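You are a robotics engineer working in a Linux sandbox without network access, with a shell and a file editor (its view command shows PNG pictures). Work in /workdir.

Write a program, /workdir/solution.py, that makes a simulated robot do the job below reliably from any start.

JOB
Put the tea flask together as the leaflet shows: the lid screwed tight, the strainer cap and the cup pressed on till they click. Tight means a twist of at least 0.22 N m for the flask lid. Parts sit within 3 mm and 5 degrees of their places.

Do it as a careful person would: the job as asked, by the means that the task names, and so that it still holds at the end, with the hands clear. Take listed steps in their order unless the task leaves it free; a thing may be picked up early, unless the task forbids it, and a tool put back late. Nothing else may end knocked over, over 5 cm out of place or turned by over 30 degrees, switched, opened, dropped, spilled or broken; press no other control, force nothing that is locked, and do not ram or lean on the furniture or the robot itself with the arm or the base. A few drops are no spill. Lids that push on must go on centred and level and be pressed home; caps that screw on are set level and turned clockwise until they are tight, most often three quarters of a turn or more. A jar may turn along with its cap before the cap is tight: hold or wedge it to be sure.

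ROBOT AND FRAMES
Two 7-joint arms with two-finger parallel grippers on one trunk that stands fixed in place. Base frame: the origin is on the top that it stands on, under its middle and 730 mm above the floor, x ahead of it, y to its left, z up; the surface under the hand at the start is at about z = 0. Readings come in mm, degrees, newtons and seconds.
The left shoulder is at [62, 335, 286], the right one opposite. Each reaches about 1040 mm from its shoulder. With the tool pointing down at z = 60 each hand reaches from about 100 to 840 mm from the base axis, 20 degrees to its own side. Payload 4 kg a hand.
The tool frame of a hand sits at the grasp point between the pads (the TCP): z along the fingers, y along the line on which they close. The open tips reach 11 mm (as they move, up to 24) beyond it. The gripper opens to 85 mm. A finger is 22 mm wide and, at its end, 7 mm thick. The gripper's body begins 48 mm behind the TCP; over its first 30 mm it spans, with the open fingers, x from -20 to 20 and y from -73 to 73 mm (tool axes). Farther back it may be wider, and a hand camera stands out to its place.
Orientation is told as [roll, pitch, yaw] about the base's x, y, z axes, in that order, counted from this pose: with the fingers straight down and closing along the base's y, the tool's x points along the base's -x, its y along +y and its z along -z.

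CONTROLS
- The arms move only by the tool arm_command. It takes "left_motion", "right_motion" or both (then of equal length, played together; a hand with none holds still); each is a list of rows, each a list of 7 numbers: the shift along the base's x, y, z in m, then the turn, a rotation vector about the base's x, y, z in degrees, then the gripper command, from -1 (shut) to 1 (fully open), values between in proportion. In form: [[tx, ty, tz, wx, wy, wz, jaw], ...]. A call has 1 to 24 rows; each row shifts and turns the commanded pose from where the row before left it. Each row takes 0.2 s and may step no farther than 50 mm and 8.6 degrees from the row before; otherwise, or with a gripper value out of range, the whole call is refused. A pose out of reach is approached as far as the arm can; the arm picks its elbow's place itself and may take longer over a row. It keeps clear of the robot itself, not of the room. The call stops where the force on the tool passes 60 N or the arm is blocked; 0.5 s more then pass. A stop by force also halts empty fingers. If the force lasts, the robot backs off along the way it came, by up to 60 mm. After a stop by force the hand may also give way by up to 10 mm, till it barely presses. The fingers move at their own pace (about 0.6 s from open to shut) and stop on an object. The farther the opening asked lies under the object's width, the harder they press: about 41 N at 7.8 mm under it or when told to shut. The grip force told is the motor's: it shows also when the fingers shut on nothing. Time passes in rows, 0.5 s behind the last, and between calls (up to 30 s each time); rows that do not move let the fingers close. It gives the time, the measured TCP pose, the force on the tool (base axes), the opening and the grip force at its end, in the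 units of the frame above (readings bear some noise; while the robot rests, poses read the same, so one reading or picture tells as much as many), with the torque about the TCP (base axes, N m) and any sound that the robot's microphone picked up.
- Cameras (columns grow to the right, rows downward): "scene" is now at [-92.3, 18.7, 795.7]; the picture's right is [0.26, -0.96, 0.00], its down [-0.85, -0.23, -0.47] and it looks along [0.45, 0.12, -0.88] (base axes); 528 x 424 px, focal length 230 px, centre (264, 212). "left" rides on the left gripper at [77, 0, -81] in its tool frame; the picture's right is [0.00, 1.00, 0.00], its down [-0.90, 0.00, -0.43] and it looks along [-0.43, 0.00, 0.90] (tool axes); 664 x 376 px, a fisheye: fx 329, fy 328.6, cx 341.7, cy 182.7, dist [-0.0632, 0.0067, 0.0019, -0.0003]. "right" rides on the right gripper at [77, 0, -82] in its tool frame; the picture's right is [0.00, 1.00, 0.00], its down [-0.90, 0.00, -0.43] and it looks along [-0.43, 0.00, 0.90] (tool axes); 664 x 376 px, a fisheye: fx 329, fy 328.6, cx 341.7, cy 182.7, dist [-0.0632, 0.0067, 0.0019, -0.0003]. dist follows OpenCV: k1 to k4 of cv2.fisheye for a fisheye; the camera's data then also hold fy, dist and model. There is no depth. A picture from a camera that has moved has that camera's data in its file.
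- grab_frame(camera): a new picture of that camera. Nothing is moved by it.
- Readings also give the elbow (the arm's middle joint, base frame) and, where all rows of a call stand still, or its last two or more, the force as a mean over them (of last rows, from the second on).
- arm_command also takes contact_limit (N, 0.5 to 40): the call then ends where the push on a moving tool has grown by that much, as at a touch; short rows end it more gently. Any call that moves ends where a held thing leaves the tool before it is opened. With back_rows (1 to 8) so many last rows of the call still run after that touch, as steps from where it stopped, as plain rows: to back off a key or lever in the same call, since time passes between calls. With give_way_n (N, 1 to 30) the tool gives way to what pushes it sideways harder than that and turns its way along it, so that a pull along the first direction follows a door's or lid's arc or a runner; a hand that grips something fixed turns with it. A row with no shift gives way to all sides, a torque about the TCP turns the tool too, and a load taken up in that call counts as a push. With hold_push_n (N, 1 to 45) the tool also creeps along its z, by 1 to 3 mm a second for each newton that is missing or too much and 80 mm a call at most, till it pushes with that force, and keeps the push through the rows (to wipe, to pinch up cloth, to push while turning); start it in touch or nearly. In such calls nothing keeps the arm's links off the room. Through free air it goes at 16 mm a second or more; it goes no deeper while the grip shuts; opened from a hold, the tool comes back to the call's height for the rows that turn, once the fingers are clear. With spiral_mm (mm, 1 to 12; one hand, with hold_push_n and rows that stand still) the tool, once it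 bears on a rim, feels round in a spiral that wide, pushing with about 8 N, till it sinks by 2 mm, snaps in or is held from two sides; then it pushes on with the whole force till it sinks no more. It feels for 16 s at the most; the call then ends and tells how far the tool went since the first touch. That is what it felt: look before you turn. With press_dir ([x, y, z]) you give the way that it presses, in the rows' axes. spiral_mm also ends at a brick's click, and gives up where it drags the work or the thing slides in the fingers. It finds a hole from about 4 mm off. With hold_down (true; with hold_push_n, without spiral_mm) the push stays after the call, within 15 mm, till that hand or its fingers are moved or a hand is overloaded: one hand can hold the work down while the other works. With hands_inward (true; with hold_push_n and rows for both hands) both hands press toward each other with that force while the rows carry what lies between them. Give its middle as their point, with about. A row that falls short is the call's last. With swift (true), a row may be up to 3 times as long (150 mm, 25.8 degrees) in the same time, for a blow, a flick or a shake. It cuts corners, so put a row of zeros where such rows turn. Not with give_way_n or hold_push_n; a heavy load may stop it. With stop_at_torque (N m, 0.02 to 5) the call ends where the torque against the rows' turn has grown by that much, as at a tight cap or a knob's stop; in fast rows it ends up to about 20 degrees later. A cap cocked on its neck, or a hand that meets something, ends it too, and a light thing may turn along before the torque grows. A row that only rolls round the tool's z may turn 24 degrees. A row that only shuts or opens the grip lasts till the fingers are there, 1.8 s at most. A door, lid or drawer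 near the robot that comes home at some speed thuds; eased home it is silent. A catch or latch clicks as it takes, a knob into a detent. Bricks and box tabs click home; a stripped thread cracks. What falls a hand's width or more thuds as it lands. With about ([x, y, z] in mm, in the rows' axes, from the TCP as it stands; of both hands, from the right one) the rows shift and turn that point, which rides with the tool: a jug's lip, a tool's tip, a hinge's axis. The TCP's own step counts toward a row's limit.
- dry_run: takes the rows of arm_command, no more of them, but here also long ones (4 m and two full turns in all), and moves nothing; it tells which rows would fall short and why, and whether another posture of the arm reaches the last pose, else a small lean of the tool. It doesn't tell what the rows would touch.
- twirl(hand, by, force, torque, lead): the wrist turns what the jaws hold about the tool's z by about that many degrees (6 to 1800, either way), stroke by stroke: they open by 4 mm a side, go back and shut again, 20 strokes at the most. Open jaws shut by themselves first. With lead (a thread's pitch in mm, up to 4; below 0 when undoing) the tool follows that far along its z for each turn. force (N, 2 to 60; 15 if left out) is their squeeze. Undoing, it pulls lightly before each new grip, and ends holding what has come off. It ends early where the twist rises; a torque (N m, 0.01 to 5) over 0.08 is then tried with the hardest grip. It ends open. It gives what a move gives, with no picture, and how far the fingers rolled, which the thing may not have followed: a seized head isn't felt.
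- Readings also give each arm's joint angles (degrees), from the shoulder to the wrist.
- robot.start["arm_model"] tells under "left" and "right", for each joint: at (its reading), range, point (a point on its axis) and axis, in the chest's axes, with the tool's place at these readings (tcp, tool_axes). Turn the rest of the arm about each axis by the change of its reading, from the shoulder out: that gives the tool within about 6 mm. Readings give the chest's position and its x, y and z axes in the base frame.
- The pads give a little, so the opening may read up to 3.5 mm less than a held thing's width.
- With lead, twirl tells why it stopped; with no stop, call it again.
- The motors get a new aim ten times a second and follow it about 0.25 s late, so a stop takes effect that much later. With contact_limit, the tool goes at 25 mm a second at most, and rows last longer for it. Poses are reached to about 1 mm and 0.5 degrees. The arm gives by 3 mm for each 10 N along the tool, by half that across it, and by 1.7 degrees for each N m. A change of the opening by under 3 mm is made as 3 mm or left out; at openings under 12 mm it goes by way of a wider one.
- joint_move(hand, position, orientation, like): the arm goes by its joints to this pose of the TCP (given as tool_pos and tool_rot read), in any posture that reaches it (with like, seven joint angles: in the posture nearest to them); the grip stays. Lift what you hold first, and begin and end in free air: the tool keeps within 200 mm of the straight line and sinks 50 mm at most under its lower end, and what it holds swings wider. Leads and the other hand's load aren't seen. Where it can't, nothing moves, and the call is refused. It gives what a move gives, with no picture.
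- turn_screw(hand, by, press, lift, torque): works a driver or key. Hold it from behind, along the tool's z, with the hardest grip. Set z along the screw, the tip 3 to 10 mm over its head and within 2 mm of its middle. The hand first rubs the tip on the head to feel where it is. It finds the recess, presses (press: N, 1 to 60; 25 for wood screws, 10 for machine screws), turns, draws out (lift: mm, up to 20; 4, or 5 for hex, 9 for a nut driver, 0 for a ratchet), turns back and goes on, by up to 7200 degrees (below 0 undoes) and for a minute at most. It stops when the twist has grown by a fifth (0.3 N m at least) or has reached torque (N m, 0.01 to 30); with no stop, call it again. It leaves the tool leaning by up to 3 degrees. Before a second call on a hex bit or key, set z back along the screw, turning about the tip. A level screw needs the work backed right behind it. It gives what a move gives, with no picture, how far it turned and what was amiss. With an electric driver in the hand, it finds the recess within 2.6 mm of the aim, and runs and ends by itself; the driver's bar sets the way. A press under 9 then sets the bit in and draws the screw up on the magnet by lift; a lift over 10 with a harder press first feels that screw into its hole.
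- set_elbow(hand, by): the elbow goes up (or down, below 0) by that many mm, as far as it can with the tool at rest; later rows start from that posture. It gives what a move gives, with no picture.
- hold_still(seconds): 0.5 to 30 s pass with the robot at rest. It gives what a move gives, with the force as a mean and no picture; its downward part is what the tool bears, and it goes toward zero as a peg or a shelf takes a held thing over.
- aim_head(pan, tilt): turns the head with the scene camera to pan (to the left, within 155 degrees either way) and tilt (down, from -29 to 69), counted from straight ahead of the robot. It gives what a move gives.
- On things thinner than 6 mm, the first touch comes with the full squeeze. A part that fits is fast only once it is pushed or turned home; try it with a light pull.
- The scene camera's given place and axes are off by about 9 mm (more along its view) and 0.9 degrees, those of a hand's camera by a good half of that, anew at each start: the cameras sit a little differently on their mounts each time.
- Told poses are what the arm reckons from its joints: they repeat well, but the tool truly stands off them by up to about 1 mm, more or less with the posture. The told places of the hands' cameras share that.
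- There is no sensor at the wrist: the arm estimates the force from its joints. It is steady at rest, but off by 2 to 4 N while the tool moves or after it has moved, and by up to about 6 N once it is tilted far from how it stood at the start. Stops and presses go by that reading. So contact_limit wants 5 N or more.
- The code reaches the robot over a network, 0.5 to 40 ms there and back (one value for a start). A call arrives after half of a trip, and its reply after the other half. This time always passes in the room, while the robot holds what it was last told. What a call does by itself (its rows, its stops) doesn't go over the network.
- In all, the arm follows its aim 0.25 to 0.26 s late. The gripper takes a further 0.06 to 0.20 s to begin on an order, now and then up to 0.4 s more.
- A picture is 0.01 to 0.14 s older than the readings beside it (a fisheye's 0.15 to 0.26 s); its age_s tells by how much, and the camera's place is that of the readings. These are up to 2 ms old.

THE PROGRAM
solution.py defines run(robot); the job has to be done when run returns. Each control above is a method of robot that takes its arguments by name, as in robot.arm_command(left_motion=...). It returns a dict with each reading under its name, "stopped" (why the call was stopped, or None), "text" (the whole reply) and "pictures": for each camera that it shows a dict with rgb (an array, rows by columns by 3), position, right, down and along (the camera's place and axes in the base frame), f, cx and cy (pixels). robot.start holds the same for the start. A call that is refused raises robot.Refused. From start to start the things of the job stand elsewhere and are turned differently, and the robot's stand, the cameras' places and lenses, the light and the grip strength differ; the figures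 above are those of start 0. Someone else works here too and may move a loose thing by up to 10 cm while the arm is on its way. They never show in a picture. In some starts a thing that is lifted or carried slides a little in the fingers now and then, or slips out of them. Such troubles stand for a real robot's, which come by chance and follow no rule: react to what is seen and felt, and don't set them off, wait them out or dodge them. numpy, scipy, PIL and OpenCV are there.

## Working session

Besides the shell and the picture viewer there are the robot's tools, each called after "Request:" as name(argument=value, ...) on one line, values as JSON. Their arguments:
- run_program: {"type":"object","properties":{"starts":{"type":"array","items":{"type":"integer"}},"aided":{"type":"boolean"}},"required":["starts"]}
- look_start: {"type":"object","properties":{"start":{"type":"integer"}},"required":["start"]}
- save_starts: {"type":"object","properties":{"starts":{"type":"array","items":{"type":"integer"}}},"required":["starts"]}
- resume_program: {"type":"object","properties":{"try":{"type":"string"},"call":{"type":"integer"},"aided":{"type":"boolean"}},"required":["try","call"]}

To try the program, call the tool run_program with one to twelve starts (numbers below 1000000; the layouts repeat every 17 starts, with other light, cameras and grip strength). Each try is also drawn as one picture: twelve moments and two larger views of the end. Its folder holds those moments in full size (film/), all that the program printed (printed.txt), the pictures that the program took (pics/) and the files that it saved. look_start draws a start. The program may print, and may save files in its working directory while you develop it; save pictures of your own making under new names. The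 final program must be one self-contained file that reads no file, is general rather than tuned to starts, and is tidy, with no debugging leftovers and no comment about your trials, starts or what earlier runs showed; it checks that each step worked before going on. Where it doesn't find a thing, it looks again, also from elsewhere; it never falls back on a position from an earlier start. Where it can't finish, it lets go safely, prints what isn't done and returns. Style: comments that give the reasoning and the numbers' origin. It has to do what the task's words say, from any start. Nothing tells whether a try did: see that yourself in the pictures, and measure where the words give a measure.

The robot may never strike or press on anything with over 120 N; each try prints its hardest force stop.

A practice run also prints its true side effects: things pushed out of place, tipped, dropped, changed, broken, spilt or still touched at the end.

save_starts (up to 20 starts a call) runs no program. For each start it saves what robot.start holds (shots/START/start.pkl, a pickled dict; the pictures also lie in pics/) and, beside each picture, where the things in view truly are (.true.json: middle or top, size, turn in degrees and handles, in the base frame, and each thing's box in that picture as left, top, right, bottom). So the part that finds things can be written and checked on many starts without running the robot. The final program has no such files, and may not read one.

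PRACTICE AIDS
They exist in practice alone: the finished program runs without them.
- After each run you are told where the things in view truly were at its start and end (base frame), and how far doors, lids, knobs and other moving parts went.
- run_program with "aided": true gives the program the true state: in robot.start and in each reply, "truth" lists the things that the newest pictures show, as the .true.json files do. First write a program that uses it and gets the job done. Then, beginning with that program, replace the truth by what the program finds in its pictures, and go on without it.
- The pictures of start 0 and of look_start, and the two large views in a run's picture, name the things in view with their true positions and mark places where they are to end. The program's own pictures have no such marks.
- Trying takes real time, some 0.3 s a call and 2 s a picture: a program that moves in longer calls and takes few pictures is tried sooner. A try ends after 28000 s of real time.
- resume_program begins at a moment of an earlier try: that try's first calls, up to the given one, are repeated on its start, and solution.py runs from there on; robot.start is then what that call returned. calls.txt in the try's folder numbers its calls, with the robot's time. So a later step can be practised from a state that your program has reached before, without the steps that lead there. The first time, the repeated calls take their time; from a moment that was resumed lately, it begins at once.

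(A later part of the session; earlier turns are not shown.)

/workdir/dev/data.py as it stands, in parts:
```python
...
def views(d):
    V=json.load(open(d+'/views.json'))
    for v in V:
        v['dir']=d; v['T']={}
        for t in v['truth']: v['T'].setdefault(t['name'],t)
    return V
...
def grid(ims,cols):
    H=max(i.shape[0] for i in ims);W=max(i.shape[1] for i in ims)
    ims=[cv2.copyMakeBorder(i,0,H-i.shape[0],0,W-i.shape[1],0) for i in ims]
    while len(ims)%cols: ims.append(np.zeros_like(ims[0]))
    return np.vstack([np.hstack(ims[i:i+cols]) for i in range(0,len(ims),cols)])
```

```bash
cd /workdir/dev && cat m3_vision.py
```

```text
# ------------------------------------------------------------------------------------------
# Seeing
# ------------------------------------------------------------------------------------------
# Pictures are read in three channels: lightness, red over green, and blue over green. Only
# steps across an edge are used, so a camera's colour cast and brightness drop out.
#   mix:    the step that the edge makes from outside to inside, in these channels
#   signed: whether its sign is known (bare metal is glaring white from one side, grey from another)
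#   faint:  the slope per pixel at which it counts half
Look = namedtuple("Look", "mix signed faint")
ORANGE = Look((0.0, 1.0, 0.0), True, 0.05)
NOT_ORANGE = Look((0.0, -1.0, 0.0), True, 0.05)
TEAL = Look((0.0, -1.0, 0.0), True, 0.035)
NOT_TEAL = Look((0.0, 1.0, 0.0), True, 0.035)
GLASS = Look((-0.1, -1.0, 0.0), True, 0.015)
DARK = Look((-1.0, 0.0, 0.0), True, 0.04)
METAL = Look((1.0, 0.0, 0.0), False, 0.02)
# A round wall shows its arc towards the camera at the height near, and the other at far.
Edge = namedtuple("Edge", "radius near far look")
EDGES = {       # fitted to pictures of the parts
    FLASK: [Edge(27.3, 19.6, None, TEAL), Edge(25.6, 29.9, None, NOT_TEAL),
            Edge(26.1, 117.6, None, GLASS), Edge(21.1, None, 146.3, GLASS)],
    RING: [Edge(26.8, 0.4, 9.9, ORANGE), Edge(22.2, 8.9, 1.7, NOT_ORANGE)],
    STRAINER: [Edge(14.6, 63.9, 63.9, DARK), Edge(21.1, 65.0, 65.0, METAL), Edge(17.6, 4.7, None, METAL)],
    CAP: [Edge(19.1, 3.9, 7.7, DARK), Edge(8.0, None, 20.2, DARK)],
    LID: [Edge(23.8, 53.0, 53.0, METAL), Edge(25.5, -0.9, None, METAL)],
    CUP: [Edge(28.5, 0.0, 39.0, TEAL)],
}


class Mount:
    """How a hand's camera truly sits: a shift and a turn off its told place, in its own axes."""

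    def __init__(self):
        self.error = np.zeros(6)
        self.spread = np.diag([4.5, 4.5, 7.0, *np.radians([0.5] * 3)]) ** 2     # the stated errors

    def doubt(self):
        """How far off a thing may appear, half a metre away and 40 degrees off the camera's axis."""
        slopes = np.hstack([np.eye(3), np.cross([320.0, 0.0, 380.0], np.eye(3)).T])
        across = np.array([[0.76, 0.0, -0.64], [0.0, 1.0, 0.0]]) @ slopes
        return np.sqrt(np.trace(across @ self.spread @ across.T))


class View:
    """One picture of a hand's camera."""

    def __init__(self, picture, mount, hidden):
        """Hidden lists the corners of the convex things that ride on the hand."""
        self.lens, self.mount = picture, mount
        self.told = np.column_stack([picture["right"], picture["down"], picture["along"]])
        colours = cv2.GaussianBlur(picture["rgb"].astype(np.float32), (0, 0), 0.7)
        red, green, blue = np.moveaxis(np.log(colours + 30.0), -1, 0)   # the 30 damps dark grain
        self.channels = np.dstack([(red + green + blue) / 3, red - green, blue - green])
        rows, columns = np.indices(red.shape)
        self.free = (np.hypot(columns - picture["cx"], rows - picture["cy"]) < 315).astype(np.uint8)
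        self.free[:3] = self.free[-3:] = 0
        for corners in hidden:
            cv2.fillConvexPoly(self.free, cv2.convexHull(self.project(corners).astype(np.int32)), 0)

    @property
    def eye(self):
        return self.lens["position"] + self.told @ self.mount.error[:3]

    def nearness(self, x, y):
        """How much this view counts for a place: far out, things are small and flattened."""
        return 1.0 / (1.0 + (np.hypot(x - self.eye[0], y - self.eye[1]) / 400.0) ** 4)

    def project(self, points):
        """Pixels of these points, by OpenCV's fisheye model."""
        axes = self.told @ Rotation.from_rotvec(self.mount.error[3:]).as_matrix()
        x, y, z = np.moveaxis((points - self.eye) @ axes, -1, 0)
        off = np.hypot(x, y) + 1e-9
        angle = np.minimum(np.arctan2(off, z), 1.5)
        scale = angle * np.polyval([*self.lens["dist"][::-1], 1.0], angle * angle) / off
        return np.stack([self.lens["f"] * x * scale + self.lens["cx"],
                         self.lens["fy"] * y * scale + self.lens["cy"]], axis=-1)

    def sample(self, pixels):
        """The channels at a table of pixels, and whether each is in free view."""
        pixels = pixels.astype(np.float32)
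        return (cv2.remap(self.channels, pixels, None, cv2.INTER_LINEAR, borderMode=cv2.BORDER_REPLICATE),
                cv2.remap(self.free, pixels, None, cv2.INTER_NEAREST) > 0)


def finger_corners(opening):
    """Both fingers' pads and links as convex sets of corners, in tool axes."""
    half, tip = opening / 2, tip_reach(opening)
    pad = [(half - 1, tip + 1), (half + 9, tip + 1), (half + 16, tip - 38), (half - 1, tip - 38)]
    link = [(half + 2, tip - 34), (half + 30, tip - 34), (66, -56), (6, -56)]
    return [np.array([(x, side * y, z) for x in (-depth, depth) for y, z in outline])
            for outline, depth in ((pad, 12.0), (link, 19.0)) for side in (-1, 1)]


def outline(edges, foot, axis, eye):
    """Points on the edges as the eye sees them, from the foot; tangents, outward ways, edge numbers."""
    towards = eye - foot - (eye - foot) @ axis * axis
    distance = np.linalg.norm(towards)
    towards, aside = towards / distance, np.cross(axis, towards) / distance
    found = []
    for number, edge in enumerate(edges):
        graze = np.arccos(min(1.0, edge.radius / distance))
        for angle in np.linspace(-np.pi, np.pi, int(2.4 * edge.radius), endpoint=False):
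            height = edge.near if abs(angle) < graze else edge.far
            out = np.cos(angle) * towards + np.sin(angle) * aside
            if height is not None:
                found.append((edge.radius * out + height * axis, np.cross(axis, out), out, [number] * 3))
    points, tangents, outward, numbers = np.moveaxis(np.array(found), 1, 0)
    return points, tangents, outward, numbers[:, 0].astype(int)


def trace(view, edges, foot, axis, reach):
    """Looks for the edges up to reach pixels from where they are expected.

    Returns the points in free view, their normals in the picture, how far out along these each
    edge was found, and how distinct it is, from 0 to 1.
    """
    points, tangents, outward, numbers = outline(edges, foot, axis, view.eye)
    pixels = view.project(foot + points)
    along = view.project(foot + points + tangents) - pixels
    along /= np.linalg.norm(along, axis=1, keepdims=True)
    normals = along[:, ::-1] * [1, -1]
    normals *= np.sign(np.sum(normals * (view.project(foot + points + outward) - pixels), axis=1))[:, None]
    offsets = np.arange(-reach - 1.0, reach + 1.1, 0.5)
    across = pixels[:, None] + offsets[:, None] * normals[:, None]
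    profiles, free = zip(*(view.sample(across + shift * along[:, None]) for shift in (-1.0, 0.0, 1.0)))
    looks = [edges[number].look for number in numbers]
    signal = np.einsum("nok,nk->no", np.mean(profiles, axis=0), [look.mix for look in looks])
    slope = (signal[:, :-2] - signal[:, 2:]) / np.array([[look.faint] for look in looks])
    slope = np.where([[look.signed] for look in looks], np.maximum(slope, 0.0), np.abs(slope))
    before, middle, after = slope[:, :-2], slope[:, 1:-1], slope[:, 2:]
    peaks = np.where((middle > before) & (middle >= after), middle, 0.0)
    best = np.argmax(np.sqrt(peaks) * np.exp(-0.5 * (offsets[2:-2] / reach) ** 2), axis=1)
    pick = np.arange(len(points)), best
    bend = np.minimum(before[pick] - 2 * middle[pick] + after[pick], -1e-6)
    found = offsets[2:-2][best] + np.clip(0.25 * (before[pick] - after[pick]) / bend, -0.25, 0.25)
    seen = free[1][:, len(offsets) // 2]
    return points[seen], normals[seen], found[seen], (peaks[pick] ** 2 / (1 + peaks[pick] ** 2))[seen], numbers[seen]


GRID = 2.0      # mm between the places tried in a search


def match_map(view, edges, corner, shape):
    """How well the edges show, from 0 to 1, were the part's foot at each place of a level grid.

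    The picture is laid flat at each edge's height, where the edge is a true circle. A slope
    counts for a place if it crosses the circle squarely and in the right colour, and against
    it if it runs otherwise, so that print and clutter average out to nothing.
    """
    rim = int(32.0 / GRID)
    xs, ys = (corner[i] + GRID * np.arange(-rim, shape[i] + rim) for i in (0, 1))
    xs, ys = np.meshgrid(xs, ys, indexing="ij")
    planes = {}

    def slopes(height, look):
        if height not in planes:
            flat, free = view.sample(view.project(np.dstack([xs, ys, 0 * xs + corner[2] + height])))
            flat = cv2.GaussianBlur(flat, (0, 0), 0.7)
            planes[height] = np.gradient(flat, axis=(0, 1)), free
        (by_x, by_y), free = planes[height]
        mix = np.float32(look.mix) / look.faint
        dx, dy = by_x @ mix, by_y @ mix
        energy = dx * dx + dy * dy
        stray = (by_x[..., 2] ** 2 + by_y[..., 2] ** 2) if look.mix[1] <= 0 else 0.0
        if look.mix[0] and not look.mix[1]:
            stray = stray + by_x[..., 1] ** 2 + by_y[..., 1] ** 2
        return dx, dy, energy + np.float32(stray) / look.faint ** 2, free

    inner = np.s_[rim:-rim, rim:-rim]
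    to_x, to_y = (view.eye[0] - xs[inner]).astype(np.float32), (view.eye[1] - ys[inner]).astype(np.float32)
    total, seen, count = (np.zeros(shape, np.float32) for _ in range(3))
    for edge in edges:
        layers = {height: slopes(height, edge.look) for height in {edge.near, edge.far} - {None}}
        for angle in np.arange(0.0, 360.0, 18.0):
            cos, sin = heading(angle)[:2].tolist()
            i, j = rim + round(edge.radius * cos / GRID), rim + round(edge.radius * sin / GRID)
            facing = to_x * cos + to_y * sin > edge.radius
            for height, (dx, dy, energy, free) in layers.items():
                at = np.s_[i:i + shape[0], j:j + shape[1]]
                used = (facing & (height == edge.near)) | (~facing & (height == edge.far))
                inward = -(dx[at] * cos + dy[at] * sin)
                if edge.look.signed:
                    inward = np.maximum(inward, 0.0)
                match = np.maximum((2 * inward * inward - energy[at]) / (energy[at] + 1.0), -0.5)
                total += match * (used & free[at])
                seen += used & free[at]
                count += used
    return total / np.maximum(count, 1.0), seen / np.maximum(count, 1.0)


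Fit = namedtuple("Fit", "foot axis centre weight share")


def settle(view, edges, foot, axis=UP, frame=np.eye(3), slack=(8.0, 8.0, 8.0, 1e-3), reaches=(4.0, 2.5, 1.5)):
    """Shifts and tips a part till its edges lie on the picture's.

    Slack is how far it may be off along the frame's three axes, and in degrees about the second.
    The result holds the middle of the edges found, how firmly the picture fixes that point (the
    inverse of its covariance), and the share of the edges in view that fit to within a pixel.
    """
    state = np.zeros(5)       # the shift, the tilt, and by how many pixels blur swells the outline
    firm = np.diag(np.array([*slack, 0.3]) ** -2.0)
    pivot = foot + axis * max(edge.far or edge.near for edge in edges)     # about where the jaws hold
    fit = Fit(foot, axis, foot, np.zeros((3, 3)), 0.0)
    for reach in reaches:
        points, normals, found, strength, _ = trace(view, edges, fit.foot, fit.axis, reach)
        if strength.sum() < 6.0:
            return fit._replace(share=0.0)
        points, found = fit.foot + points, found - state[4]
        nudges = [*frame.T, np.cross(np.radians(frame[:, 1]), points - pivot)]
        moves = [view.project(points + nudge) - view.project(points) for nudge in nudges]
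        slopes = np.column_stack([*np.sum(normals * moves, axis=2), np.ones(len(points))])
        step = np.zeros(5)
        for tolerance in np.geomspace(reach, max(0.5, reach / 3), 5):
            weights = strength / (1 + ((found - slopes @ step) / tolerance) ** 2) ** 2 / 0.5 ** 2
            normal = slopes.T @ (weights[:, None] * slopes) + firm
            step = np.linalg.solve(normal, slopes.T @ (weights * found) - firm @ state)
        state = state + step
        turn = Rotation.from_rotvec(state[3] * frame[:, 1], degrees=True)
        fit = Fit(pivot + frame @ state[:3] + turn.apply(foot - pivot), turn.apply(axis),
                  np.average(points, axis=0, weights=weights) + frame @ step[:3],
                  frame @ np.linalg.inv(np.linalg.inv(normal)[:3, :3]) @ frame.T,
                  np.mean(strength * (np.abs(found - slopes @ step) < 1.0)))
    return fit


def join(sightings, foot, firmness):
    """The one place that explains a hand's fits from several poses, if its camera is let shift.

    Firmness is what is known of the place beforehand. Returns the place, the mount's change and
    new spread, and each fit's squared miss in units of its own scatter.
    """
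    normal, pull, rows = np.zeros((9, 9)), np.zeros(9), []
    normal[:3, :3], normal[3:, 3:] = firmness, np.linalg.inv(sightings[0][0].mount.spread)
    for view, fit in sightings:
        ray = fit.centre - view.eye
        slopes = np.hstack([np.eye(3), -view.told, np.cross(ray, view.told.T).T])
        # The arm's own error varies from pose to pose, and blur blunts what size tells of distance.
        weight = np.linalg.inv(np.linalg.inv(fit.weight) + np.outer(ray, ray) * 0.008 ** 2
                               + np.eye(3) * (0.2 ** 2 + ray @ ray * 0.0012 ** 2))
        normal += slopes.T @ weight @ slopes
        pull += slopes.T @ weight @ (fit.foot - foot)
        rows.append((slopes, weight, fit.foot - foot))
    spread = np.linalg.inv(normal)
    change = spread @ pull
    misses = [(seen - slopes @ change) @ weight @ (seen - slopes @ change) for slopes, weight, seen in rows]
    strain = change[3:] @ np.linalg.solve(sightings[0][0].mount.spread, change[3:])
    return foot + change[:3], change[3:], spread[3:, 3:], np.array(misses) + strain / (len(rows) + 2)


Sighting = namedtuple("Sighting", "foot views proof change spread")
LEVEL = np.diag([1e-6, 1e-6, 10.0])       # of a place only the height is known, to 0.3 mm


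def measure(edges, views, guess, firmness=LEVEL):
    """Where a part stands, near guess, by those of one hand's views that agree on it."""
    reach = int((5.0 + 2.0 * views[0].mount.doubt()) / GRID)
    corner = guess - GRID * np.array([reach, reach, 0])
    sightings, chances = [], 0.0
    for view in views:
        match, seen = match_map(view, edges, corner, (2 * reach + 1, 2 * reach + 1))
        if seen[reach, reach] > 0.5:
            chances += view.nearness(*guess[:2])
            fit = settle(view, edges, corner + GRID * np.array([*np.unravel_index(match.argmax(), match.shape), 0]))
            if fit.share > 0.25:
                sightings.append((view, fit))
    while sightings:
        foot, change, spread, misses = join(sightings, guess, firmness)
        if misses.max() < 14.0:
            proof = sum(fit.share * view.nearness(*guess[:2]) for view, fit in sightings) / (chances + 0.5)
            return Sighting(foot, [view for view, _ in sightings], proof, change, spread)
        del sightings[np.argmax(misses)]
    return Sighting(guess, [], 0.0, None, None)


def search(edges, views, low, high):
    """Likely places of a part between two corners of a level field, the likeliest first."""
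    shape = tuple(((high - low)[:2] / GRID).astype(int))
    xs, ys = (low[i] + GRID * np.arange(shape[i]) for i in (0, 1))
    total, chances = np.zeros(shape), np.zeros(shape)
    for view in views:
        i, j = np.flatnonzero(np.abs(xs - view.eye[0]) < 560.0), np.flatnonzero(np.abs(ys - view.eye[1]) < 560.0)
        if len(i) and len(j):
            match, seen = match_map(view, edges, np.array([xs[i[0]], ys[j[0]], low[2]]), (len(i), len(j)))
            size = 2 * max(1, round(view.mount.doubt() / GRID)) + 1
            match = cv2.dilate(match, cv2.getStructuringElement(cv2.MORPH_ELLIPSE, (size, size)))
            nearness = view.nearness(xs[i, None], ys[None, j])
            total[np.ix_(i, j)] += nearness * match
            chances[np.ix_(i, j)] += nearness * seen
    votes = cv2.GaussianBlur(total / (chances + 0.7), (0, 0), 1.0)
    i, j = np.nonzero((votes == ndimage.maximum_filter(votes, 15)) & (votes > 0.08))
    return [(np.array([xs[i[k]], ys[j[k]], low[2]]), votes[i[k], j[k]]) for k in np.argsort(-votes[i, j])]
```

```bash
cd /workdir/dev && cat m4_room.py
```

```text
# ------------------------------------------------------------------------------------------
# Keeping clear
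# ------------------------------------------------------------------------------------------
# What stands on the table as part of the robot, measured in the hand cameras' pictures.
ROBOT_POSTS = [(0, 0, 48, 36), (0, 0, 40, 90), (60, 330, 50, 340), (60, -330, 50, 340)]  # x y r top
PLATE_MIDDLE, PLATE_HALF = np.array([-13.0, 0.0, 98.0]), np.array([87.0, 27.0, 10.0])
POLE = np.linspace([0.0, 0.0, 108.0], [-160.0, 0.0, 750.0], 34)    # the head's pole, radius 20
CRUISE = 250.0      # at this TCP height every carried part clears the flask's top by over 15
AMPLE = 25.0        # more clearance than this earns a pose or a route nothing
TWISTS = np.arange(-130.0, 131.0, 10.0)     # farther from mid range the elbow swings out
# Rests for the left hand (mirrored for the right), ever farther out of the way. The last is
# needed only for work on that side, where there is then table and no wall.
RESTS = [(340.0, 240.0, 420.0), (280.0, 330.0, 420.0), (180.0, 330.0, 410.0), (150.0, 560.0, 420.0)]


def plate_distance(points):
    return np.linalg.norm(np.maximum(np.abs(points - PLATE_MIDDLE) - PLATE_HALF, 0.0), axis=-1)


class Room:
    """What the hands have to keep clear of, and routes that do so."""

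    def __init__(self, arms):
        self.arms = arms
        self.places = {}             # part -> the middle of its foot, while it stands on the table
        self.flask_top = FLASK.height
        self.clutter = None          # points on everything else that the pictures show

    def other(self, arm):
        return self.arms[1] if arm is self.arms[0] else self.arms[0]

    def clearance(self, arm, poses, opening=None, but=None, other_at=None):
        """The least gap at each pose; minus infinity where the arm cannot reach.

        The part named by but is left out. The other arm counts only if other_at gives its poses.
        """
        centres, radii = arm.balls(poses, arm.opening if opening is None else opening)
        posts = list(ROBOT_POSTS)
        for part, foot in self.places.items():
            if part is not but:
                posts.append((*foot[:2], max(part.radius, 29.5 * (part is FLASK)),
                              self.flask_top if part is FLASK else part.height))
        posts = np.array(posts, float)
        aside = np.linalg.norm(centres[..., None, :2] - posts[:, :2], axis=-1) - posts[:, 2]
        above = centres[..., None, 2] - posts[:, 3]
        gaps = [np.where(above > 0, np.hypot(np.maximum(aside, 0.0), above), aside).min(axis=-1),
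                plate_distance(centres), cKDTree(POLE).query(centres)[0] - 20.0]
        if self.clutter is not None:
            gaps.append(self.clutter.query(centres, distance_upper_bound=100.0)[0])
        if other_at is not None:
            others, sizes = self.other(arm).balls(other_at, 85.0)
            others, sizes = others.reshape(-1, 3), np.tile(sizes, len(other_at))
            for size in np.unique(sizes):
                gaps.append(cKDTree(others[sizes == size]).query(centres)[0] - size)
        gap = (np.min(gaps, axis=0) - radii).min(axis=1)
        return np.where(arm.posture(poses)[2], gap, -np.inf)

    def route(self, arm, goal):
        """Stations to the goal and their clearance: the simplest way that is clear enough."""
        start, other_at = arm.pose, self.other(arm).pose[None]
        ways = [[goal]] if min(start[2], goal[2]) >= 140.0 else []
        # Mast and shoulders stand at the back, so a detour leads forward, or else upward.
        for height, forward in product((CRUISE, 330.0, 420.0), (0.0, 110.0, 220.0)):
            rise, sink = start.copy(), goal.copy()
            rise[2], sink[2] = max(start[2], height), max(goal[2], height)
            ways.append([rise, (rise + sink) / 2 + [forward, 0, 0, 0, 0], sink, goal])
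        ends = self.clearance(arm, np.array([start, goal]), other_at=other_at)
        wanted = min(AMPLE, *ends[np.isfinite(ends)] - 1.0) if np.isfinite(ends).any() else AMPLE
        best, best_gap = None, -np.inf
        for way in ways:
            poses = np.vstack([between(a, b, 20.0, 8.0) for a, b in zip([start, *way], way)])
            gaps = self.clearance(arm, poses, other_at=other_at)
            gap = gaps[np.argmax(np.isfinite(gaps)):].min()    # it may begin outside the margins
            if gap > best_gap:
                best, best_gap = way, gap
            if gap >= wanted:
                break
        return best, best_gap

    def travel(self, arm, goal):
        way, gap = self.route(arm, goal)
        if way is None:
            raise Trouble(f"the {arm.side} hand has no way to {np.round(goal[:3])}")
        arm.raise_elbow()
        arm.move(*way)

    def make_way(self, arm, points):
        """Takes the other hand out of the way of this one's work above these points."""
        idle = self.other(arm)
        work = np.vstack([aimed_poses(arm, np.array([*point[:2], height]), 0.0)[::4]
                          for point in points for height in (60.0, 200.0, 340.0)])
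        spots = [[x, y * idle.sign, z, idle.easy_yaw((x, y * idle.sign)), 0.0] for x, y, z in RESTS]
        poses = np.array([idle.pose, *spots])
        choice = np.argmax(np.minimum(self.clearance(idle, poses, other_at=work), 40.0))
        if choice > 0:
            self.travel(idle, poses[choice])


def aimed_poses(arm, point, back, pitches=(0.0,)):
    """Poses round the wrist's range whose tool axis meets the point, back mm beyond the TCP."""
    poses = np.array([[0.0, 0.0, 0.0, arm.easy_yaw(point) + twist, pitch]
                      for pitch in pitches for twist in TWISTS])
    poses[:, :3] = point - back * tool_axes(poses)[:, :, 2]
    return poses
```

```bash
cd /workdir/dev && cat m5_job.py
```

```text
# ------------------------------------------------------------------------------------------
# The job
# ------------------------------------------------------------------------------------------
LEANS = (0.0, -9.0, 9.0, -17.0, 17.0, -25.0, 25.0)   # close to a shoulder the tool has to lean


class Job:
    def __init__(self, robot):
        self.link = Link(robot)
        self.arms = [Arm(self.link, side) for side in ("left", "right")]
        self.room = Room(self.arms)
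        self.eyes = Eyes(self.link, self.room)
        self.fitted = []

    # -- finding things -------------------------------------------------------------------

    def best_pose(self, arm, poses, yaw, **options):
        """The clearest of the poses; among clear ones the most upright and nearest to yaw."""
        gaps = self.room.clearance(arm, poses, **options)
        scores = np.minimum(gaps, AMPLE) - 0.5 * np.abs(poses[:, 4]) - 0.08 * np.abs(poses[:, 3] - yaw)
        if not np.isfinite(scores.max()):
            raise Trouble(f"the {arm.side} hand does not reach {np.round(poses[0, :2])}")
        return poses[np.argmax(scores)]

    def look_round(self, arm, point, heights):
        """Pictures of the point from three sides, which also show how the camera sits."""
        poses = np.vstack([aimed_poses(arm, np.array([*point[:2], height - 120.0]), 120.0, LEANS)
                           for height in heights])
        middle = arm.easy_yaw(point)
        views = []
        for twist in np.array([110.0, 0.0, -110.0]) * (1 if arm.pose[3] > middle else -1):
            self.room.travel(arm, self.best_pose(arm, poses, middle + twist))
            views.append(self.eyes.look(arm))
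        return views

    def nearer_arm(self, point):
        return self.arms[0] if point[1] > 0 else self.arms[1]

    def survey(self):
        """Each hand looks round from where it starts, then one from above the parts."""
        for arm in self.arms:
            self.eyes.look(arm)
        for arm in self.arms:
            out = arm.pose[:2] - arm.shoulder[:2]
            point = arm.shoulder[:2] + out * min(1.0, 480.0 / np.linalg.norm(out))
            self.room.make_way(arm, [point])
            self.look_round(arm, point, [400.0])
        self.eyes.place_all()
        middle = np.mean(list(self.room.places.values()), axis=0)
        arm = self.nearer_arm(middle)
        self.room.make_way(arm, [middle])
        self.look_round(arm, middle, [340.0, 400.0])
        self.eyes.place_all()
        arm = self.nearer_arm(self.room.places[FLASK])
        self.inspect(arm, FLASK)

    def inspect(self, arm, part):
        """Measures where a part stands from close by."""
        self.room.make_way(arm, [self.room.places[part]])
        height = max(170.0, part.height + 100.0)
        views = self.look_round(arm, self.room.places[part], [height, height + 40.0, height + 80.0])
        self.room.places[part] = self.eyes.measure(part, views, self.room.places[part])

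    # -- taking a part up -----------------------------------------------------------------

    def placings(self, arm, load):
        """The poses that would set this load on the flask, and their clearance."""
        foot = self.room.places[FLASK]
        poses = np.array([load.upright_pose(foot + load.part.seat * UP, arm.easy_yaw(foot) + twist)
                          for twist in TWISTS])
        above = poses.copy()
        above[:, 2] = CRUISE
        return poses, np.minimum(self.room.clearance(arm, poses, but=FLASK),
                                 self.room.clearance(arm, above, but=FLASK))

    def grasp(self, arm, part):
        """The best pose to take the part with this hand, and its score."""
        foot = self.room.places[part]
        poses = aimed_poses(arm, foot + (part.tips + 4.0) * UP, tip_reach(part.width) - 4.0, LEANS)
        poses[:, 2] += 11.0 * np.abs(np.sin(np.radians(poses[:, 4])))   # a leaning tip's low corner
        gaps = np.min([self.room.clearance(arm, backed(poses, by), open_for(part), but=part)
                       for by in (0.0, 30.0, 60.0)], axis=0)
        lifted = poses.copy()
        lifted[:, 2] = CRUISE
        scores = (np.where(arm.posture(lifted)[2], np.minimum(gaps, 18.0), -np.inf)
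                  - 0.4 * np.abs(poses[:, 4]) - 0.015 * np.abs(poses[:, 3] - arm.easy_yaw(foot))
                  - 0.006 * (np.linalg.norm(foot - arm.shoulder)
                             + np.linalg.norm(self.room.places[FLASK] - arm.shoulder)))
        for lean in LEANS:      # the lean stays as it is all the way to the flask
            chosen = poses[:, 4] == lean
            pose = poses[chosen][0]
            load = Load(part, (foot - pose[:3]) @ tool_axes(pose), UP @ tool_axes(pose))
            scores[chosen] += min(self.placings(arm, load)[1].max(), 18.0)
        return poses[np.argmax(scores)], scores.max()

    def fetch(self, part):
        """Takes the part up; returns the arm that holds it."""
        arm = max(self.arms, key=lambda arm: self.grasp(arm, part)[1])
        self.room.make_way(arm, [self.room.places[part], self.room.places[FLASK]])
        arm.grip(85.0)
        self.inspect(arm, part)
        for _ in range(4):      # it may have been moved meanwhile, so the last look is from close by
            pose, score = self.grasp(arm, part)
            if not np.isfinite(score):
                raise Trouble(f"the {arm.side} hand does not reach the {part.name}")
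            self.room.travel(arm, backed(pose, max(55.0, part.height - part.tips + 25.0)))
            before = self.room.places[part]
            foot = self.room.places[part] = self.eyes.measure(part, [self.eyes.look(arm)], before)
            if np.linalg.norm(foot - before) < 4.0:
                break
        else:
            raise Trouble(f"the {part.name} does not stay in one place")
        pose[:2] += (foot - before)[:2]
        arm.grip(open_for(part))
        arm.move(backed(pose, 25.0))
        touched = arm.feel(pose, 8.0)
        width = 0.0 if touched else arm.grip(0.0)
        if abs(width - part.width) > 2.5:
            arm.grip(open_for(part))
            arm.move(backed(arm.pose, 80.0))
            raise Trouble(f"the hand missed the {part.name} (touched {touched}, width {width})")
        position, axes = arm.measured()
        arm.load = Load(part, (foot - position) @ axes * [1, 0, 1], UP @ axes)   # the jaws centre it
        del self.room.places[part]
        self.eyes.look(arm)
        # The mast's plate overhangs the table: draw away from it before going up.
        lifted = arm.shifted([0.0, 0.0, 8.0])
        away = (foot - np.clip(foot, PLATE_MIDDLE - PLATE_HALF, PLATE_MIDDLE + PLATE_HALF))[:2]
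        distance = np.linalg.norm(away) + 1e-6
        drawn = lifted + [*(away / distance * max(0.0, part.radius + 14.0 - distance)), 0, 0, 0]
        arm.move(lifted, drawn, drawn + [0, 0, 60.0, 0, 0], step=20.0)
        self.check_load(arm)
        return arm

    def check_load(self, arm):
        """Looks at what the hand holds, as it may have slid or slipped out; returns the picture."""
        view, part = self.eyes.look(arm), arm.load.part
        if arm.reading("width") < part.width - 4.0:
            raise Slipped(f"the {part.name} slipped out of the fingers")
        arm.load = self.eyes.held(view, arm.load)
        return view

    # -- putting it on the flask ----------------------------------------------------------

    def sight_flask(self, arm):
        """Measures the flask past the load, from two sides; returns the yaw to set it down with."""
        for _ in range(4):
            before = self.room.places[FLASK]
            poses, gaps = self.placings(arm, arm.load)
            middle = arm.easy_yaw(before)
            pose = poses[np.argmax(np.minimum(gaps, AMPLE) - 0.02 * np.abs(poses[:, 3] - middle))]
            views = []
            for turn, out in ((-90.0 if pose[3] > middle else 90.0, 0.0), (0.0, 0.0), (0.0, 45.0)):
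                spot = np.array([*(before + out * heading(pose[3] + turn))[:2], CRUISE + 10.0,
                                 pose[3] + turn, pose[4]])
                if self.room.clearance(arm, spot[None])[0] > 5.0:
                    self.room.travel(arm, spot)
                    views.append(self.check_load(arm))
            self.room.places[FLASK] = self.eyes.measure(FLASK, views, before)
            if np.linalg.norm(self.room.places[FLASK] - before) < 6.0:
                return pose[3]
        raise Trouble("the flask does not stay in one place")

    def set_on(self, arm):
        """Lowers the load on to the flask by feel, and lets go once it is down."""
        part = arm.load.part
        yaw = self.sight_flask(arm)
        self.link.sounds.clear()
        for attempt in range(10):
            # A part that lands on a rim is lifted and tried again on a spiral round the aim.
            aim = self.room.places[FLASK] + 1.0 * np.sqrt(attempt) * heading(137.5 * attempt)
            hover = arm.load.upright_pose(aim + (part.entry + 8.0) * UP, yaw)
            above = hover.copy()
            above[2] = max(hover[2], arm.pose[2])
            arm.move(above, hover, step=25.0)
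            self.check_load(arm)
            arm.move(arm.load.upright_pose(aim + (part.entry + 6.0) * UP, yaw))
            touched = arm.feel(arm.load.upright_pose(aim + (part.seat - 10.0) * UP, yaw))
            self.check_load(arm)
            position, axes = arm.measured()
            height = (position + axes @ arm.load.foot)[2]
            print('  down', attempt, touched, round(height, 1), self.link.sounds)
            if height < part.seat + (18.0 if part in (RING, STRAINER) else 2.5) or part is CUP:
                break
        else:
            raise Trouble(f"the {part.name} does not go on")
        arm.grip(min(85.0, part.width + 14.0))
        arm.load = None
        self.fitted.append(part)
        self.room.flask_top = max(self.room.flask_top, (height if part is CUP else part.seat) + part.height)
        arm.move(backed(arm.pose, 55.0))
        self.eyes.look(arm)
        return height

    def press(self, arm, part, height):
        """Presses the part home with the shut fingertips, harder step by step till it clicks."""
        foot = self.eyes.measure(part, [self.eyes.look(arm)], self.room.places[FLASK] + height * UP)
        poses = aimed_poses(arm, foot + part.height * UP, tip_reach(0.0), LEANS[:3])
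        pose = self.best_pose(arm, poses, arm.pose[3], opening=0.0, but=FLASK)
        arm.move(backed(pose, 45.0))
        arm.grip(0.0)
        arm.move(backed(pose, 8.0))
        arm.feel(backed(pose, -6.0))
        first = arm.measured()[0]
        for force in (12, 18, 24, 30, 36, 41, 45):
            if self.link.clicked():
                break
            arm.push(force)
            print('  push', force, arm.reading('ft_force'), np.round(arm.measured()[0] - first, 1), self.link.sounds)
        arm.back_off(55.0)
        arm.grip(85.0)
        self.eyes.look(arm)
        print('  touch top', first[2] - tip_reach(0.0))

    def tighten(self, arm):
        foot = self.room.places[FLASK]
        sweep = lambda arm: np.array([[*foot[:2], 160.0, arm.easy_yaw(foot) + twist, 0.0] for twist in range(90, -91, -10)])
        arm = max([arm, self.room.other(arm)], key=lambda a: min(AMPLE, self.room.clearance(a, sweep(a), 66.0, but=FLASK).min()))
        self.room.make_way(arm, [foot])
        middle = arm.easy_yaw(foot)
        arm.grip(70.0)
        self.room.travel(arm, np.array([*foot[:2], CRUISE, middle + 90.0, 0.0]))
        foot = self.eyes.measure(LID, [self.eyes.look(arm)], foot + LID.seat * UP)
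        top = LID.seat + LID.height
        pose = np.array([*foot[:2], top - 27.0, middle + 90.0, 0.0])
        arm.move(backed(pose, 50.0))
        last = self.eyes.rel(arm); total = 0
        for stroke in range(9):
            arm.move(backed(pose, 6.0), pose, step=20.0, turn=20.0)
            width = arm.grip(0.0)
            push = 12 if stroke < 2 else 42
            arm.push(push)
            stopped = arm.push(push, -150.0)
            twists = []
            for _ in range(6):
                arm.push(push, -4.0)
                twists.append(arm.reading("moment")[2])
            rel = self.eyes.rel(arm); step = (last[-1] - rel[-1] + 60) % 360 - 60; total += step; last = rel
            print('  stroke', stroke, width, stopped and stopped[16:50], np.round(arm.measured()[0], 1), arm.reading('ft_force'), np.round(twists, 2), round(np.mean(twists), 2), rel[:4], 'total', total, self.link.sounds)
            arm.push(2.0)
            arm.grip(66.0)
            arm.back_off(10.0 if stroke < 2 else 20.0)
            pose[:2] = arm.pose[:2]
            pose[2] = max(pose[2] - 1.9, 183.0 - 27.0)
            if stroke > 2 and abs(step) < 10:
                break
        arm.move(backed(arm.pose, 70.0), step=20.0)
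        self.room.flask_top = 183.0
        self.room.places[FLASK] = self.eyes.measure(FLASK, [self.eyes.look(arm)], self.room.places[FLASK])

    def fit(self, part):
        arm = self.fetch(part)
        height = self.set_on(arm)
        if part in (CAP, CUP):
            self.press(arm, part, height)
        if part is LID:
            self.tighten(arm)
        self.last = arm


def open_for(part):
    return min(85.0, part.width + 20.0)
```

```bash
cd /workdir/dev && cat aided_eyes.py mk_aided.sh data.py vis.py; cat /tmp/s.py
```

```text
import json, sys
NAMES={'tea flask':FLASK,'seal ring':RING,'tea strainer':STRAINER,'strainer cap':CAP,'flask lid':LID,'flask cup':CUP}
class Logger:
    """dev only: saves every picture with the truth"""
    def setup_log(self):
        self.log=[]; self.truth={}; self.junk={}; self.job=None
    def note(self, r, arm):
        fr=sys._getframe(2); tags=[]; part=None
        while fr is not None:
            if isinstance(fr.f_locals.get('self'),Job):
                tags.append(fr.f_code.co_name); self.job=fr.f_locals['self']
                if part is None and isinstance(fr.f_locals.get('part'),Part): part=fr.f_locals['part'].name
            fr=fr.f_back
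        held=[a.load.part for a in self.job.arms if a.load]
        for t in r.get('truth',[]):
            if t['name'] in NAMES:
                p=NAMES[t['name']]; old=self.truth.get(p)
                if old and p not in self.job.fitted and p not in held and np.abs(np.array(old['centre'])-t['centre']).max()>8:
                    print('  MOVED',p.name,old['centre'],'->',t['centre'],'tilt',t['tilt'],'t',self.link.reply['clock'],tags[:2])
                self.truth[p]=t
            else: self.junk[(t['name'],round(t['centre'][0]/40),round(t['centre'][1]/40))]=t
        p,R=arm.measured(); pic=r['pictures'][arm.side]
        n=len(self.log); cv2.imwrite(f'v{n:03d}.png',pic['rgb'][:,:,::-1])
        self.log.append(dict(n=n,tag=tags,part=part,side=arm.side,tcp=p.tolist(),axes=R.tolist(),width=float(arm.reading('width')),load=arm.load and [arm.load.part.name,arm.load.foot.tolist(),arm.load.axis.tolist()],done=[d.name for d in self.job.fitted],
            cam={k:(v.tolist() if isinstance(v,np.ndarray) else v) for k,v in pic.items() if k!='rgb'},truth=r.get('truth',[]),clock=self.link.reply['clock'],elbows=[a.reading('elbow').tolist() for a in self.job.arms],q=arm.reading('joint angles').tolist(),
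            other=[self.job.room.other(arm).pose.tolist()],pose=arm.pose.tolist()))
        json.dump(self.log,open('views.json','w'))
        return tags
class Eyes(Logger):
    def __init__(self, link, room):
        self.link, self.room = link, room; self.setup_log()
    def look(self, arm):
        r=self.link.call('grab_frame',camera=arm.side); self.tags=self.note(r,arm); pts=[]
        for t in self.junk.values():
            c=np.array(t['centre']); sx,sy,sz=t['size']; u=heading(t['yaw']); v=heading(t['yaw']+90)
            if 'leaflet' in t['name']:
                for a in np.arange(-sx/2,sx/2+1,10):
                    for s in np.linspace(0,1,30): pts.append([*(c+a*u+(s-.5)*sy*v)[:2],s*sz])
            else:
                for a in range(0,360,15):
                    for z in np.arange(t['foot_top_z'][1],0,-10): pts.append([*(c+min(sx,sy)/2*heading(a))[:2],z])
        if pts: self.room.clutter=cKDTree(np.array(pts))
        return arm
    def rel(self, arm):
        r=self.link.call('grab_frame',camera=arm.side); t={x['name']:x for x in r['truth']}
        if 'tea flask' not in t or 'flask lid' not in t: return None
        return t['tea flask']['centre'],t['tea flask']['tilt'],t['tea flask']['yaw'],t['flask lid']['foot_top_z'],'rel',(t['flask lid']['yaw']-t['tea flask']['yaw'])%360
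    def place_all(self):
        for p,t in self.truth.items(): self.room.places[p]=np.array([*t['centre'][:2],0.])
    def measure(self, part, views, guess):
        return np.array([*self.truth[part]['centre'][:2],guess[2]])
    def held(self, arm, load):
        t=self.truth[load.part]; p,R=arm.measured(); c=R.T@(np.array(t['centre'])-p); e=load.foot+load.axis*load.part.height/2
        if np.linalg.norm(c-e)>2.0 or t['tilt']>1:
            print('  SLID',self.tags[:2],load.part.name,np.round(c-e,1),'tilt',t['tilt'],t['centre'],'w',arm.reading('width'),'t',self.link.reply['clock'])
            return Load(load.part,load.foot+(c-e)*[1,0,1],load.axis)
        return load
def run(robot):
    job=Job(robot); job.survey(); eyes=job.eyes
    for part in ORDER:
        print(part.name, 't', job.link.reply['clock'])
        for attempt in range(3):
            try:
                job.fit(part); break
            except Trouble as e:
                print('  TROUBLE',e,job.link.reply['clock'],[l for l in job.link.reply['text'].splitlines() if 'heard' in l or 'reach' in l])
                if 'slipped' not in str(e) and 'missed' not in str(e): return
                for a in job.arms:
                    if a.load:
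                        print('  lost at',a.measured()[0],a.reading('width')); a.load=None
                        for _ in range(2):
                            eyes.look(a); print('  ..',eyes.truth[part]['centre'],eyes.truth[part]['tilt']); job.link.call('hold_still',seconds=1); print('  ..',[l for l in job.link.reply['text'].splitlines() if 'heard' in l])
                        a.move(a.shifted([0,0,max(1,250-a.pose[2])])); a.grip(85); job.look_round(a,a.pose,[260,300])
                    elif a.pose[2]<140: a.grip(85); job.look_round(a,a.pose,[220,260])
                print('  now',eyes.truth[part])
                if eyes.truth[part]['tilt']>10 or eyes.truth[part]['centre'][2]>60: return
                job.room.places[part]=np.array([*eyes.truth[part]['centre'][:2],0.])
        else: return
    job.look_round(job.last,job.room.places[FLASK],[290.,330.])
    print('DONE',[(t['name'][-4:],t['centre'],t['foot_top_z'],t['tilt']) for t in eyes.truth.values()])
    print('left elbow max y',max(v['elbows'][0][1] for v in eyes.log))
cd /workdir; cat dev/m1_head.py dev/m2_arm.py dev/m4_room.py dev/m5_job.py dev/aided_eyes.py > solution.py; python3 -c "import solution"
import json, glob, numpy as np, cv2
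LONG={'flask':'tea flask','seal ring':'seal ring','strainer':'tea strainer','strainer cap':'strainer cap','lid':'flask lid','cup':'flask cup'}
def runs(pat='runs/02[0-2]_*'): return [d for d in sorted(glob.glob('/workdir/'+pat)) if glob.glob(d+'/views.json')]
def views(d):
    V=json.load(open(d+'/views.json'))
    for v in V:
        v['dir']=d; v['T']={}
        for t in v['truth']: v['T'].setdefault(t['name'],t)
    return V
def pic(v):
    p={k:(np.array(x) if isinstance(x,list) else x) for k,x in v['cam'].items()}
    p['rgb']=cv2.imread(f"{v['dir']}/v{v['n']:03d}.png")[:,:,::-1].copy(); return p
def grid(ims,cols):
    H=max(i.shape[0] for i in ims);W=max(i.shape[1] for i in ims)
    ims=[cv2.copyMakeBorder(i,0,H-i.shape[0],0,W-i.shape[1],0) for i in ims]
    while len(ims)%cols: ims.append(np.zeros_like(ims[0]))
    return np.vstack([np.hstack(ims[i:i+cols]) for i in range(0,len(ims),cols)])
import sys; sys.path.insert(0,'/workdir/dev')
from data import *
exec(''.join(open('/workdir/dev/'+f).read() for f in ('m1_head.py','m2_arm.py','m3_vision.py')))
PARTS={p.name:p for p in (FLASK,*ORDER)}
def mkview(v,mount,load=False):
    p,R=np.array(v['tcp']),np.array(v['axes'])
    hidden=[p+c@R.T for c in finger_corners(v['width'])]
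    if load and v['load']:
        part=PARTS[v['load'][0]]; f,a=np.array(v['load'][1]),np.array(v['load'][2])
        hidden.append(np.array([p+R@(f+h*a+(part.radius+1)*heading(t)) for h in (-3,part.height) for t in range(0,360,20)]))
    w=View(pic(v),mount,hidden); w.v=v; return w
def truefoot(v,part):
    t=v['T'].get(LONG[part.name]); return None if t is None else np.array([*t['centre'][:2],t['foot_top_z'][0]],float)
exec(open('/workdir/dev/vis.py').read())
import time, pickle; M=pickle.load(open('/workdir/dev/mounts.pkl','rb'))
lo,hi=np.array([-200.,-1000,0]),np.array([1000.,1000,0]); NV=int(sys.argv[1])
for d in runs():
  V=views(d)
  if len(V)<60 or d.endswith('020_start4'): continue
  t=time.time(); ms={s:Mount() for s in('left','right')}; ws=[mkview(v,ms[v['side']]) for v in V[:NV]]; taken=[]; print(d[-11:])
  for part in (CUP,RING,CAP,STRAINER,LID,FLASK):
    res=[]
    for g,vote in [c for c in search(EDGES[part],ws,lo,hi) if all(np.linalg.norm(c[0]-q)>45 for q in taken)][:4]:
        ss=[measure(EDGES[part],[w for w in ws if w.mount is m],g) for m in ms.values()]
        b=max(ss,key=lambda s:s.proof)
        near=min((t for v in V[:NV] for t in v['truth']),key=lambda t:np.linalg.norm(t['centre'][:2]-b.foot[:2])); dd=np.linalg.norm(near['centre'][:2]-b.foot[:2])
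        res.append((b.proof+vote,b,ss,f"{vote:.2f},{b.proof:.2f}/{len(b.views)} {('*%.1f'%dd if near['name']==LONG[part.name] else near['name'][:3]+near['name'][-4:]) if dd<50 else g[:2].astype(int)}"))
    res.sort(key=lambda r:-r[0]); _,b,ss,_=res[0]; taken.append(b.foot)
    for s,m in zip(ss,ms.values()):
        if len(s.views)>1: m.error+=s.change; m.spread=s.spread
    print('  ',part.name[-5:],' | '.join(r[3] for r in res[:3]),'  doubt',[round(float(m.doubt()),1) for m in ms.values()])
```

```bash
cd /workdir && ls runs | tail -30; python3 - <<'E'
import sys; sys.path.insert(0,'/workdir/dev')
from data import *
V=views('/workdir/runs/022_start27')
for v in V[:20]: print(v['n'],v['tag'][:3],v['part'],v['side'],np.round(v['tcp']),v['clock'])
print(V[3]['truth'])
cv2.imwrite('/tmp/a.png',grid([cv2.imread(f"{v['dir']}/v{v['n']:03d}.png") for v in V[2:8]],2))
E
```

```text
005_start5
006_start5
007_start5
008_start5
009_start5
010_start5
011_start5
012_start5
013_start0
014_start0
015_start0
016_start0
017_start5
018_start5
019_start0
019_start4
020_start0
020_start4
020_start9
021_start11
021_start4
021_start9
022_start18
022_start20
022_start27
022_start29
022_start30
022_start33
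023_start20
024_start20
0 ['survey'] None left [ 62. 677. 314.] 0.0
1 ['survey'] None right [374.  42. 271.] 0.0
2 ['look_round', 'survey'] None left [ 62. 676. 400.] 1.2
3 ['look_round', 'survey'] None left [ 62. 677. 400.] 4.5
4 ['look_round', 'survey'] None left [ 62. 677. 401.] 7.9
5 ['look_round', 'survey'] None right [370.  37. 400.] 9.0
6 ['look_round', 'survey'] None right [369.  37. 400.] 12.4
7 ['look_round', 'survey'] None right [369.  37. 400.] 15.7
8 ['look_round', 'survey'] None left [202. 564. 340.] 17.3
9 ['look_round', 'survey'] None left [202. 566. 340.] 20.6
10 ['look_round', 'survey'] None left [202. 565. 340.] 24.0
11 ['look_round', 'inspect', 'survey'] flask left [272. 377. 248.] 25.9
12 ['look_round', 'inspect', 'survey'] flask left [273. 377. 248.] 29.3
13 ['look_round', 'inspect', 'survey'] flask left [273. 377. 248.] 32.6
14 ['look_round', 'inspect', 'fetch'] seal ring left [193. 596. 171.] 36.3
15 ['look_round', 'inspect', 'fetch'] seal ring left [193. 596. 171.] 40.4
16 ['look_round', 'inspect', 'fetch'] seal ring left [193. 596. 170.] 43.8
17 ['fetch', 'fit'] seal ring left [193. 596.  77.] 48.4
18 ['fetch', 'fit'] seal ring left [193. 596.  22.] 53.3
19 ['check_load', 'fetch', 'fit'] seal ring left [193. 596.  90.] 54.9
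[{'name': 'tea flask', 'centre': [273.0, 377.0, 74.0], 'size': [53.0, 53.0, 148.0], 'yaw': 9.0, 'tilt': 0, 'foot_top_z': [0.0, 148.0]}, {'name': 'seal ring', 'centre': [193.0, 596.0, 5.0], 'size': [54.0, 54.0, 10.0], 'yaw': 143.0, 'tilt': 0, 'foot_top_z': [0.0, 10.0]}, {'name': 'tea strainer', 'centre': [227.0, 457.0, 33.0], 'size': [42.0, 42.0, 65.0], 'yaw': 103.0, 'tilt': 0, 'foot_top_z': [0.0, 65.0]}, {'name': 'strainer cap', 'centre': [188.0, 774.0, 11.0], 'size': [39.0, 39.0, 21.0], 'yaw': -45.0, 'tilt': 0, 'foot_top_z': [0.0, 21.0]}, {'name': 'flask lid', 'centre': [203.0, 695.0, 27.0], 'size': [51.0, 51.0, 53.0], 'yaw': 16.0, 'tilt': 0, 'foot_top_z': [0.0, 53.0]}, {'name': 'flask cup', 'centre': [128.0, 495.0, 20.0], 'size': [59.0, 59.0, 40.0], 'yaw': -166.0, 'tilt': 0, 'foot_top_z': [0.0, 40.0]}, {'name': 'guest cup', 'centre': [428.0, 70.0, 36.0], 'size': [56.0, 56.0, 72.0], 'yaw': 51.0, 'tilt': 0, 'foot_top_z': [0.0, 72.0]}, {'name': 'dimpled guest glass', 'centre': [345.0, 70.0, 28.0], 'size': [53.0, 53.0, 56.0], 'yaw': 50.0, 'tilt': 0, 'foot_top_z': [0.0, 56.0]}, {'name': 'tall guest glass', 'centre': [343.0, 167.0, 50.0], 'size': [47.0, 47.0, 100.0], 'yaw': 99.0, 'tilt': 0, 'foot_top_z': [0.0, 100.0]}, {'name': 'guest cup', 'centre': [261.0, 75.0, 36.0], 'size': [56.0, 56.0, 72.0], 'yaw': -50.0, 'tilt': 0, 'foot_top_z': [0.0, 72.0]}, {'name': 'guest cup', 'centre': [430.0, 167.0, 36.0], 'size': [56.0, 56.0, 72.0], 'yaw': -86.0, 'tilt': 0, 'foot_top_z': [0.0, 72.0]}, {'name': 'dimpled guest glass', 'centre': [260.0, 162.0, 28.0], 'size': [53.0, 53.0, 56.0], 'yaw': 37.0, 'tilt': 0, 'foot_top_z': [0.0, 56.0]}, {'name': 'dimpled guest glass', 'centre': [176.0, 71.0, 28.0], 'size': [53.0, 53.0, 56.0], 'yaw': 99.0, 'tilt': 0, 'foot_top_z': [0.0, 56.0]}, {'name': 'small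 tray', 'centre': [280.0, -115.0, 9.0], 'size': [235.0, 255.0, 18.0], 'yaw': -90.0, 'tilt': 0, 'foot_top_z': [0.0, 18.0]}, {'name': 'guest cup', 'centre': [174.0, 167.0, 36.0], 'size': [56.0, 56.0, 72.0], 'yaw': 111.0, 'tilt': 0, 'foot_top_z': [0.0, 72.0]}, {'name': 'guest set leaflet', 'centre': [557.0, -235.0, 160.0], 'size': [420.0, 115.0, 320.0], 'yaw': -90.0, 'tilt': 0, 'foot_top_z': [0.0, 320.0]}]
```

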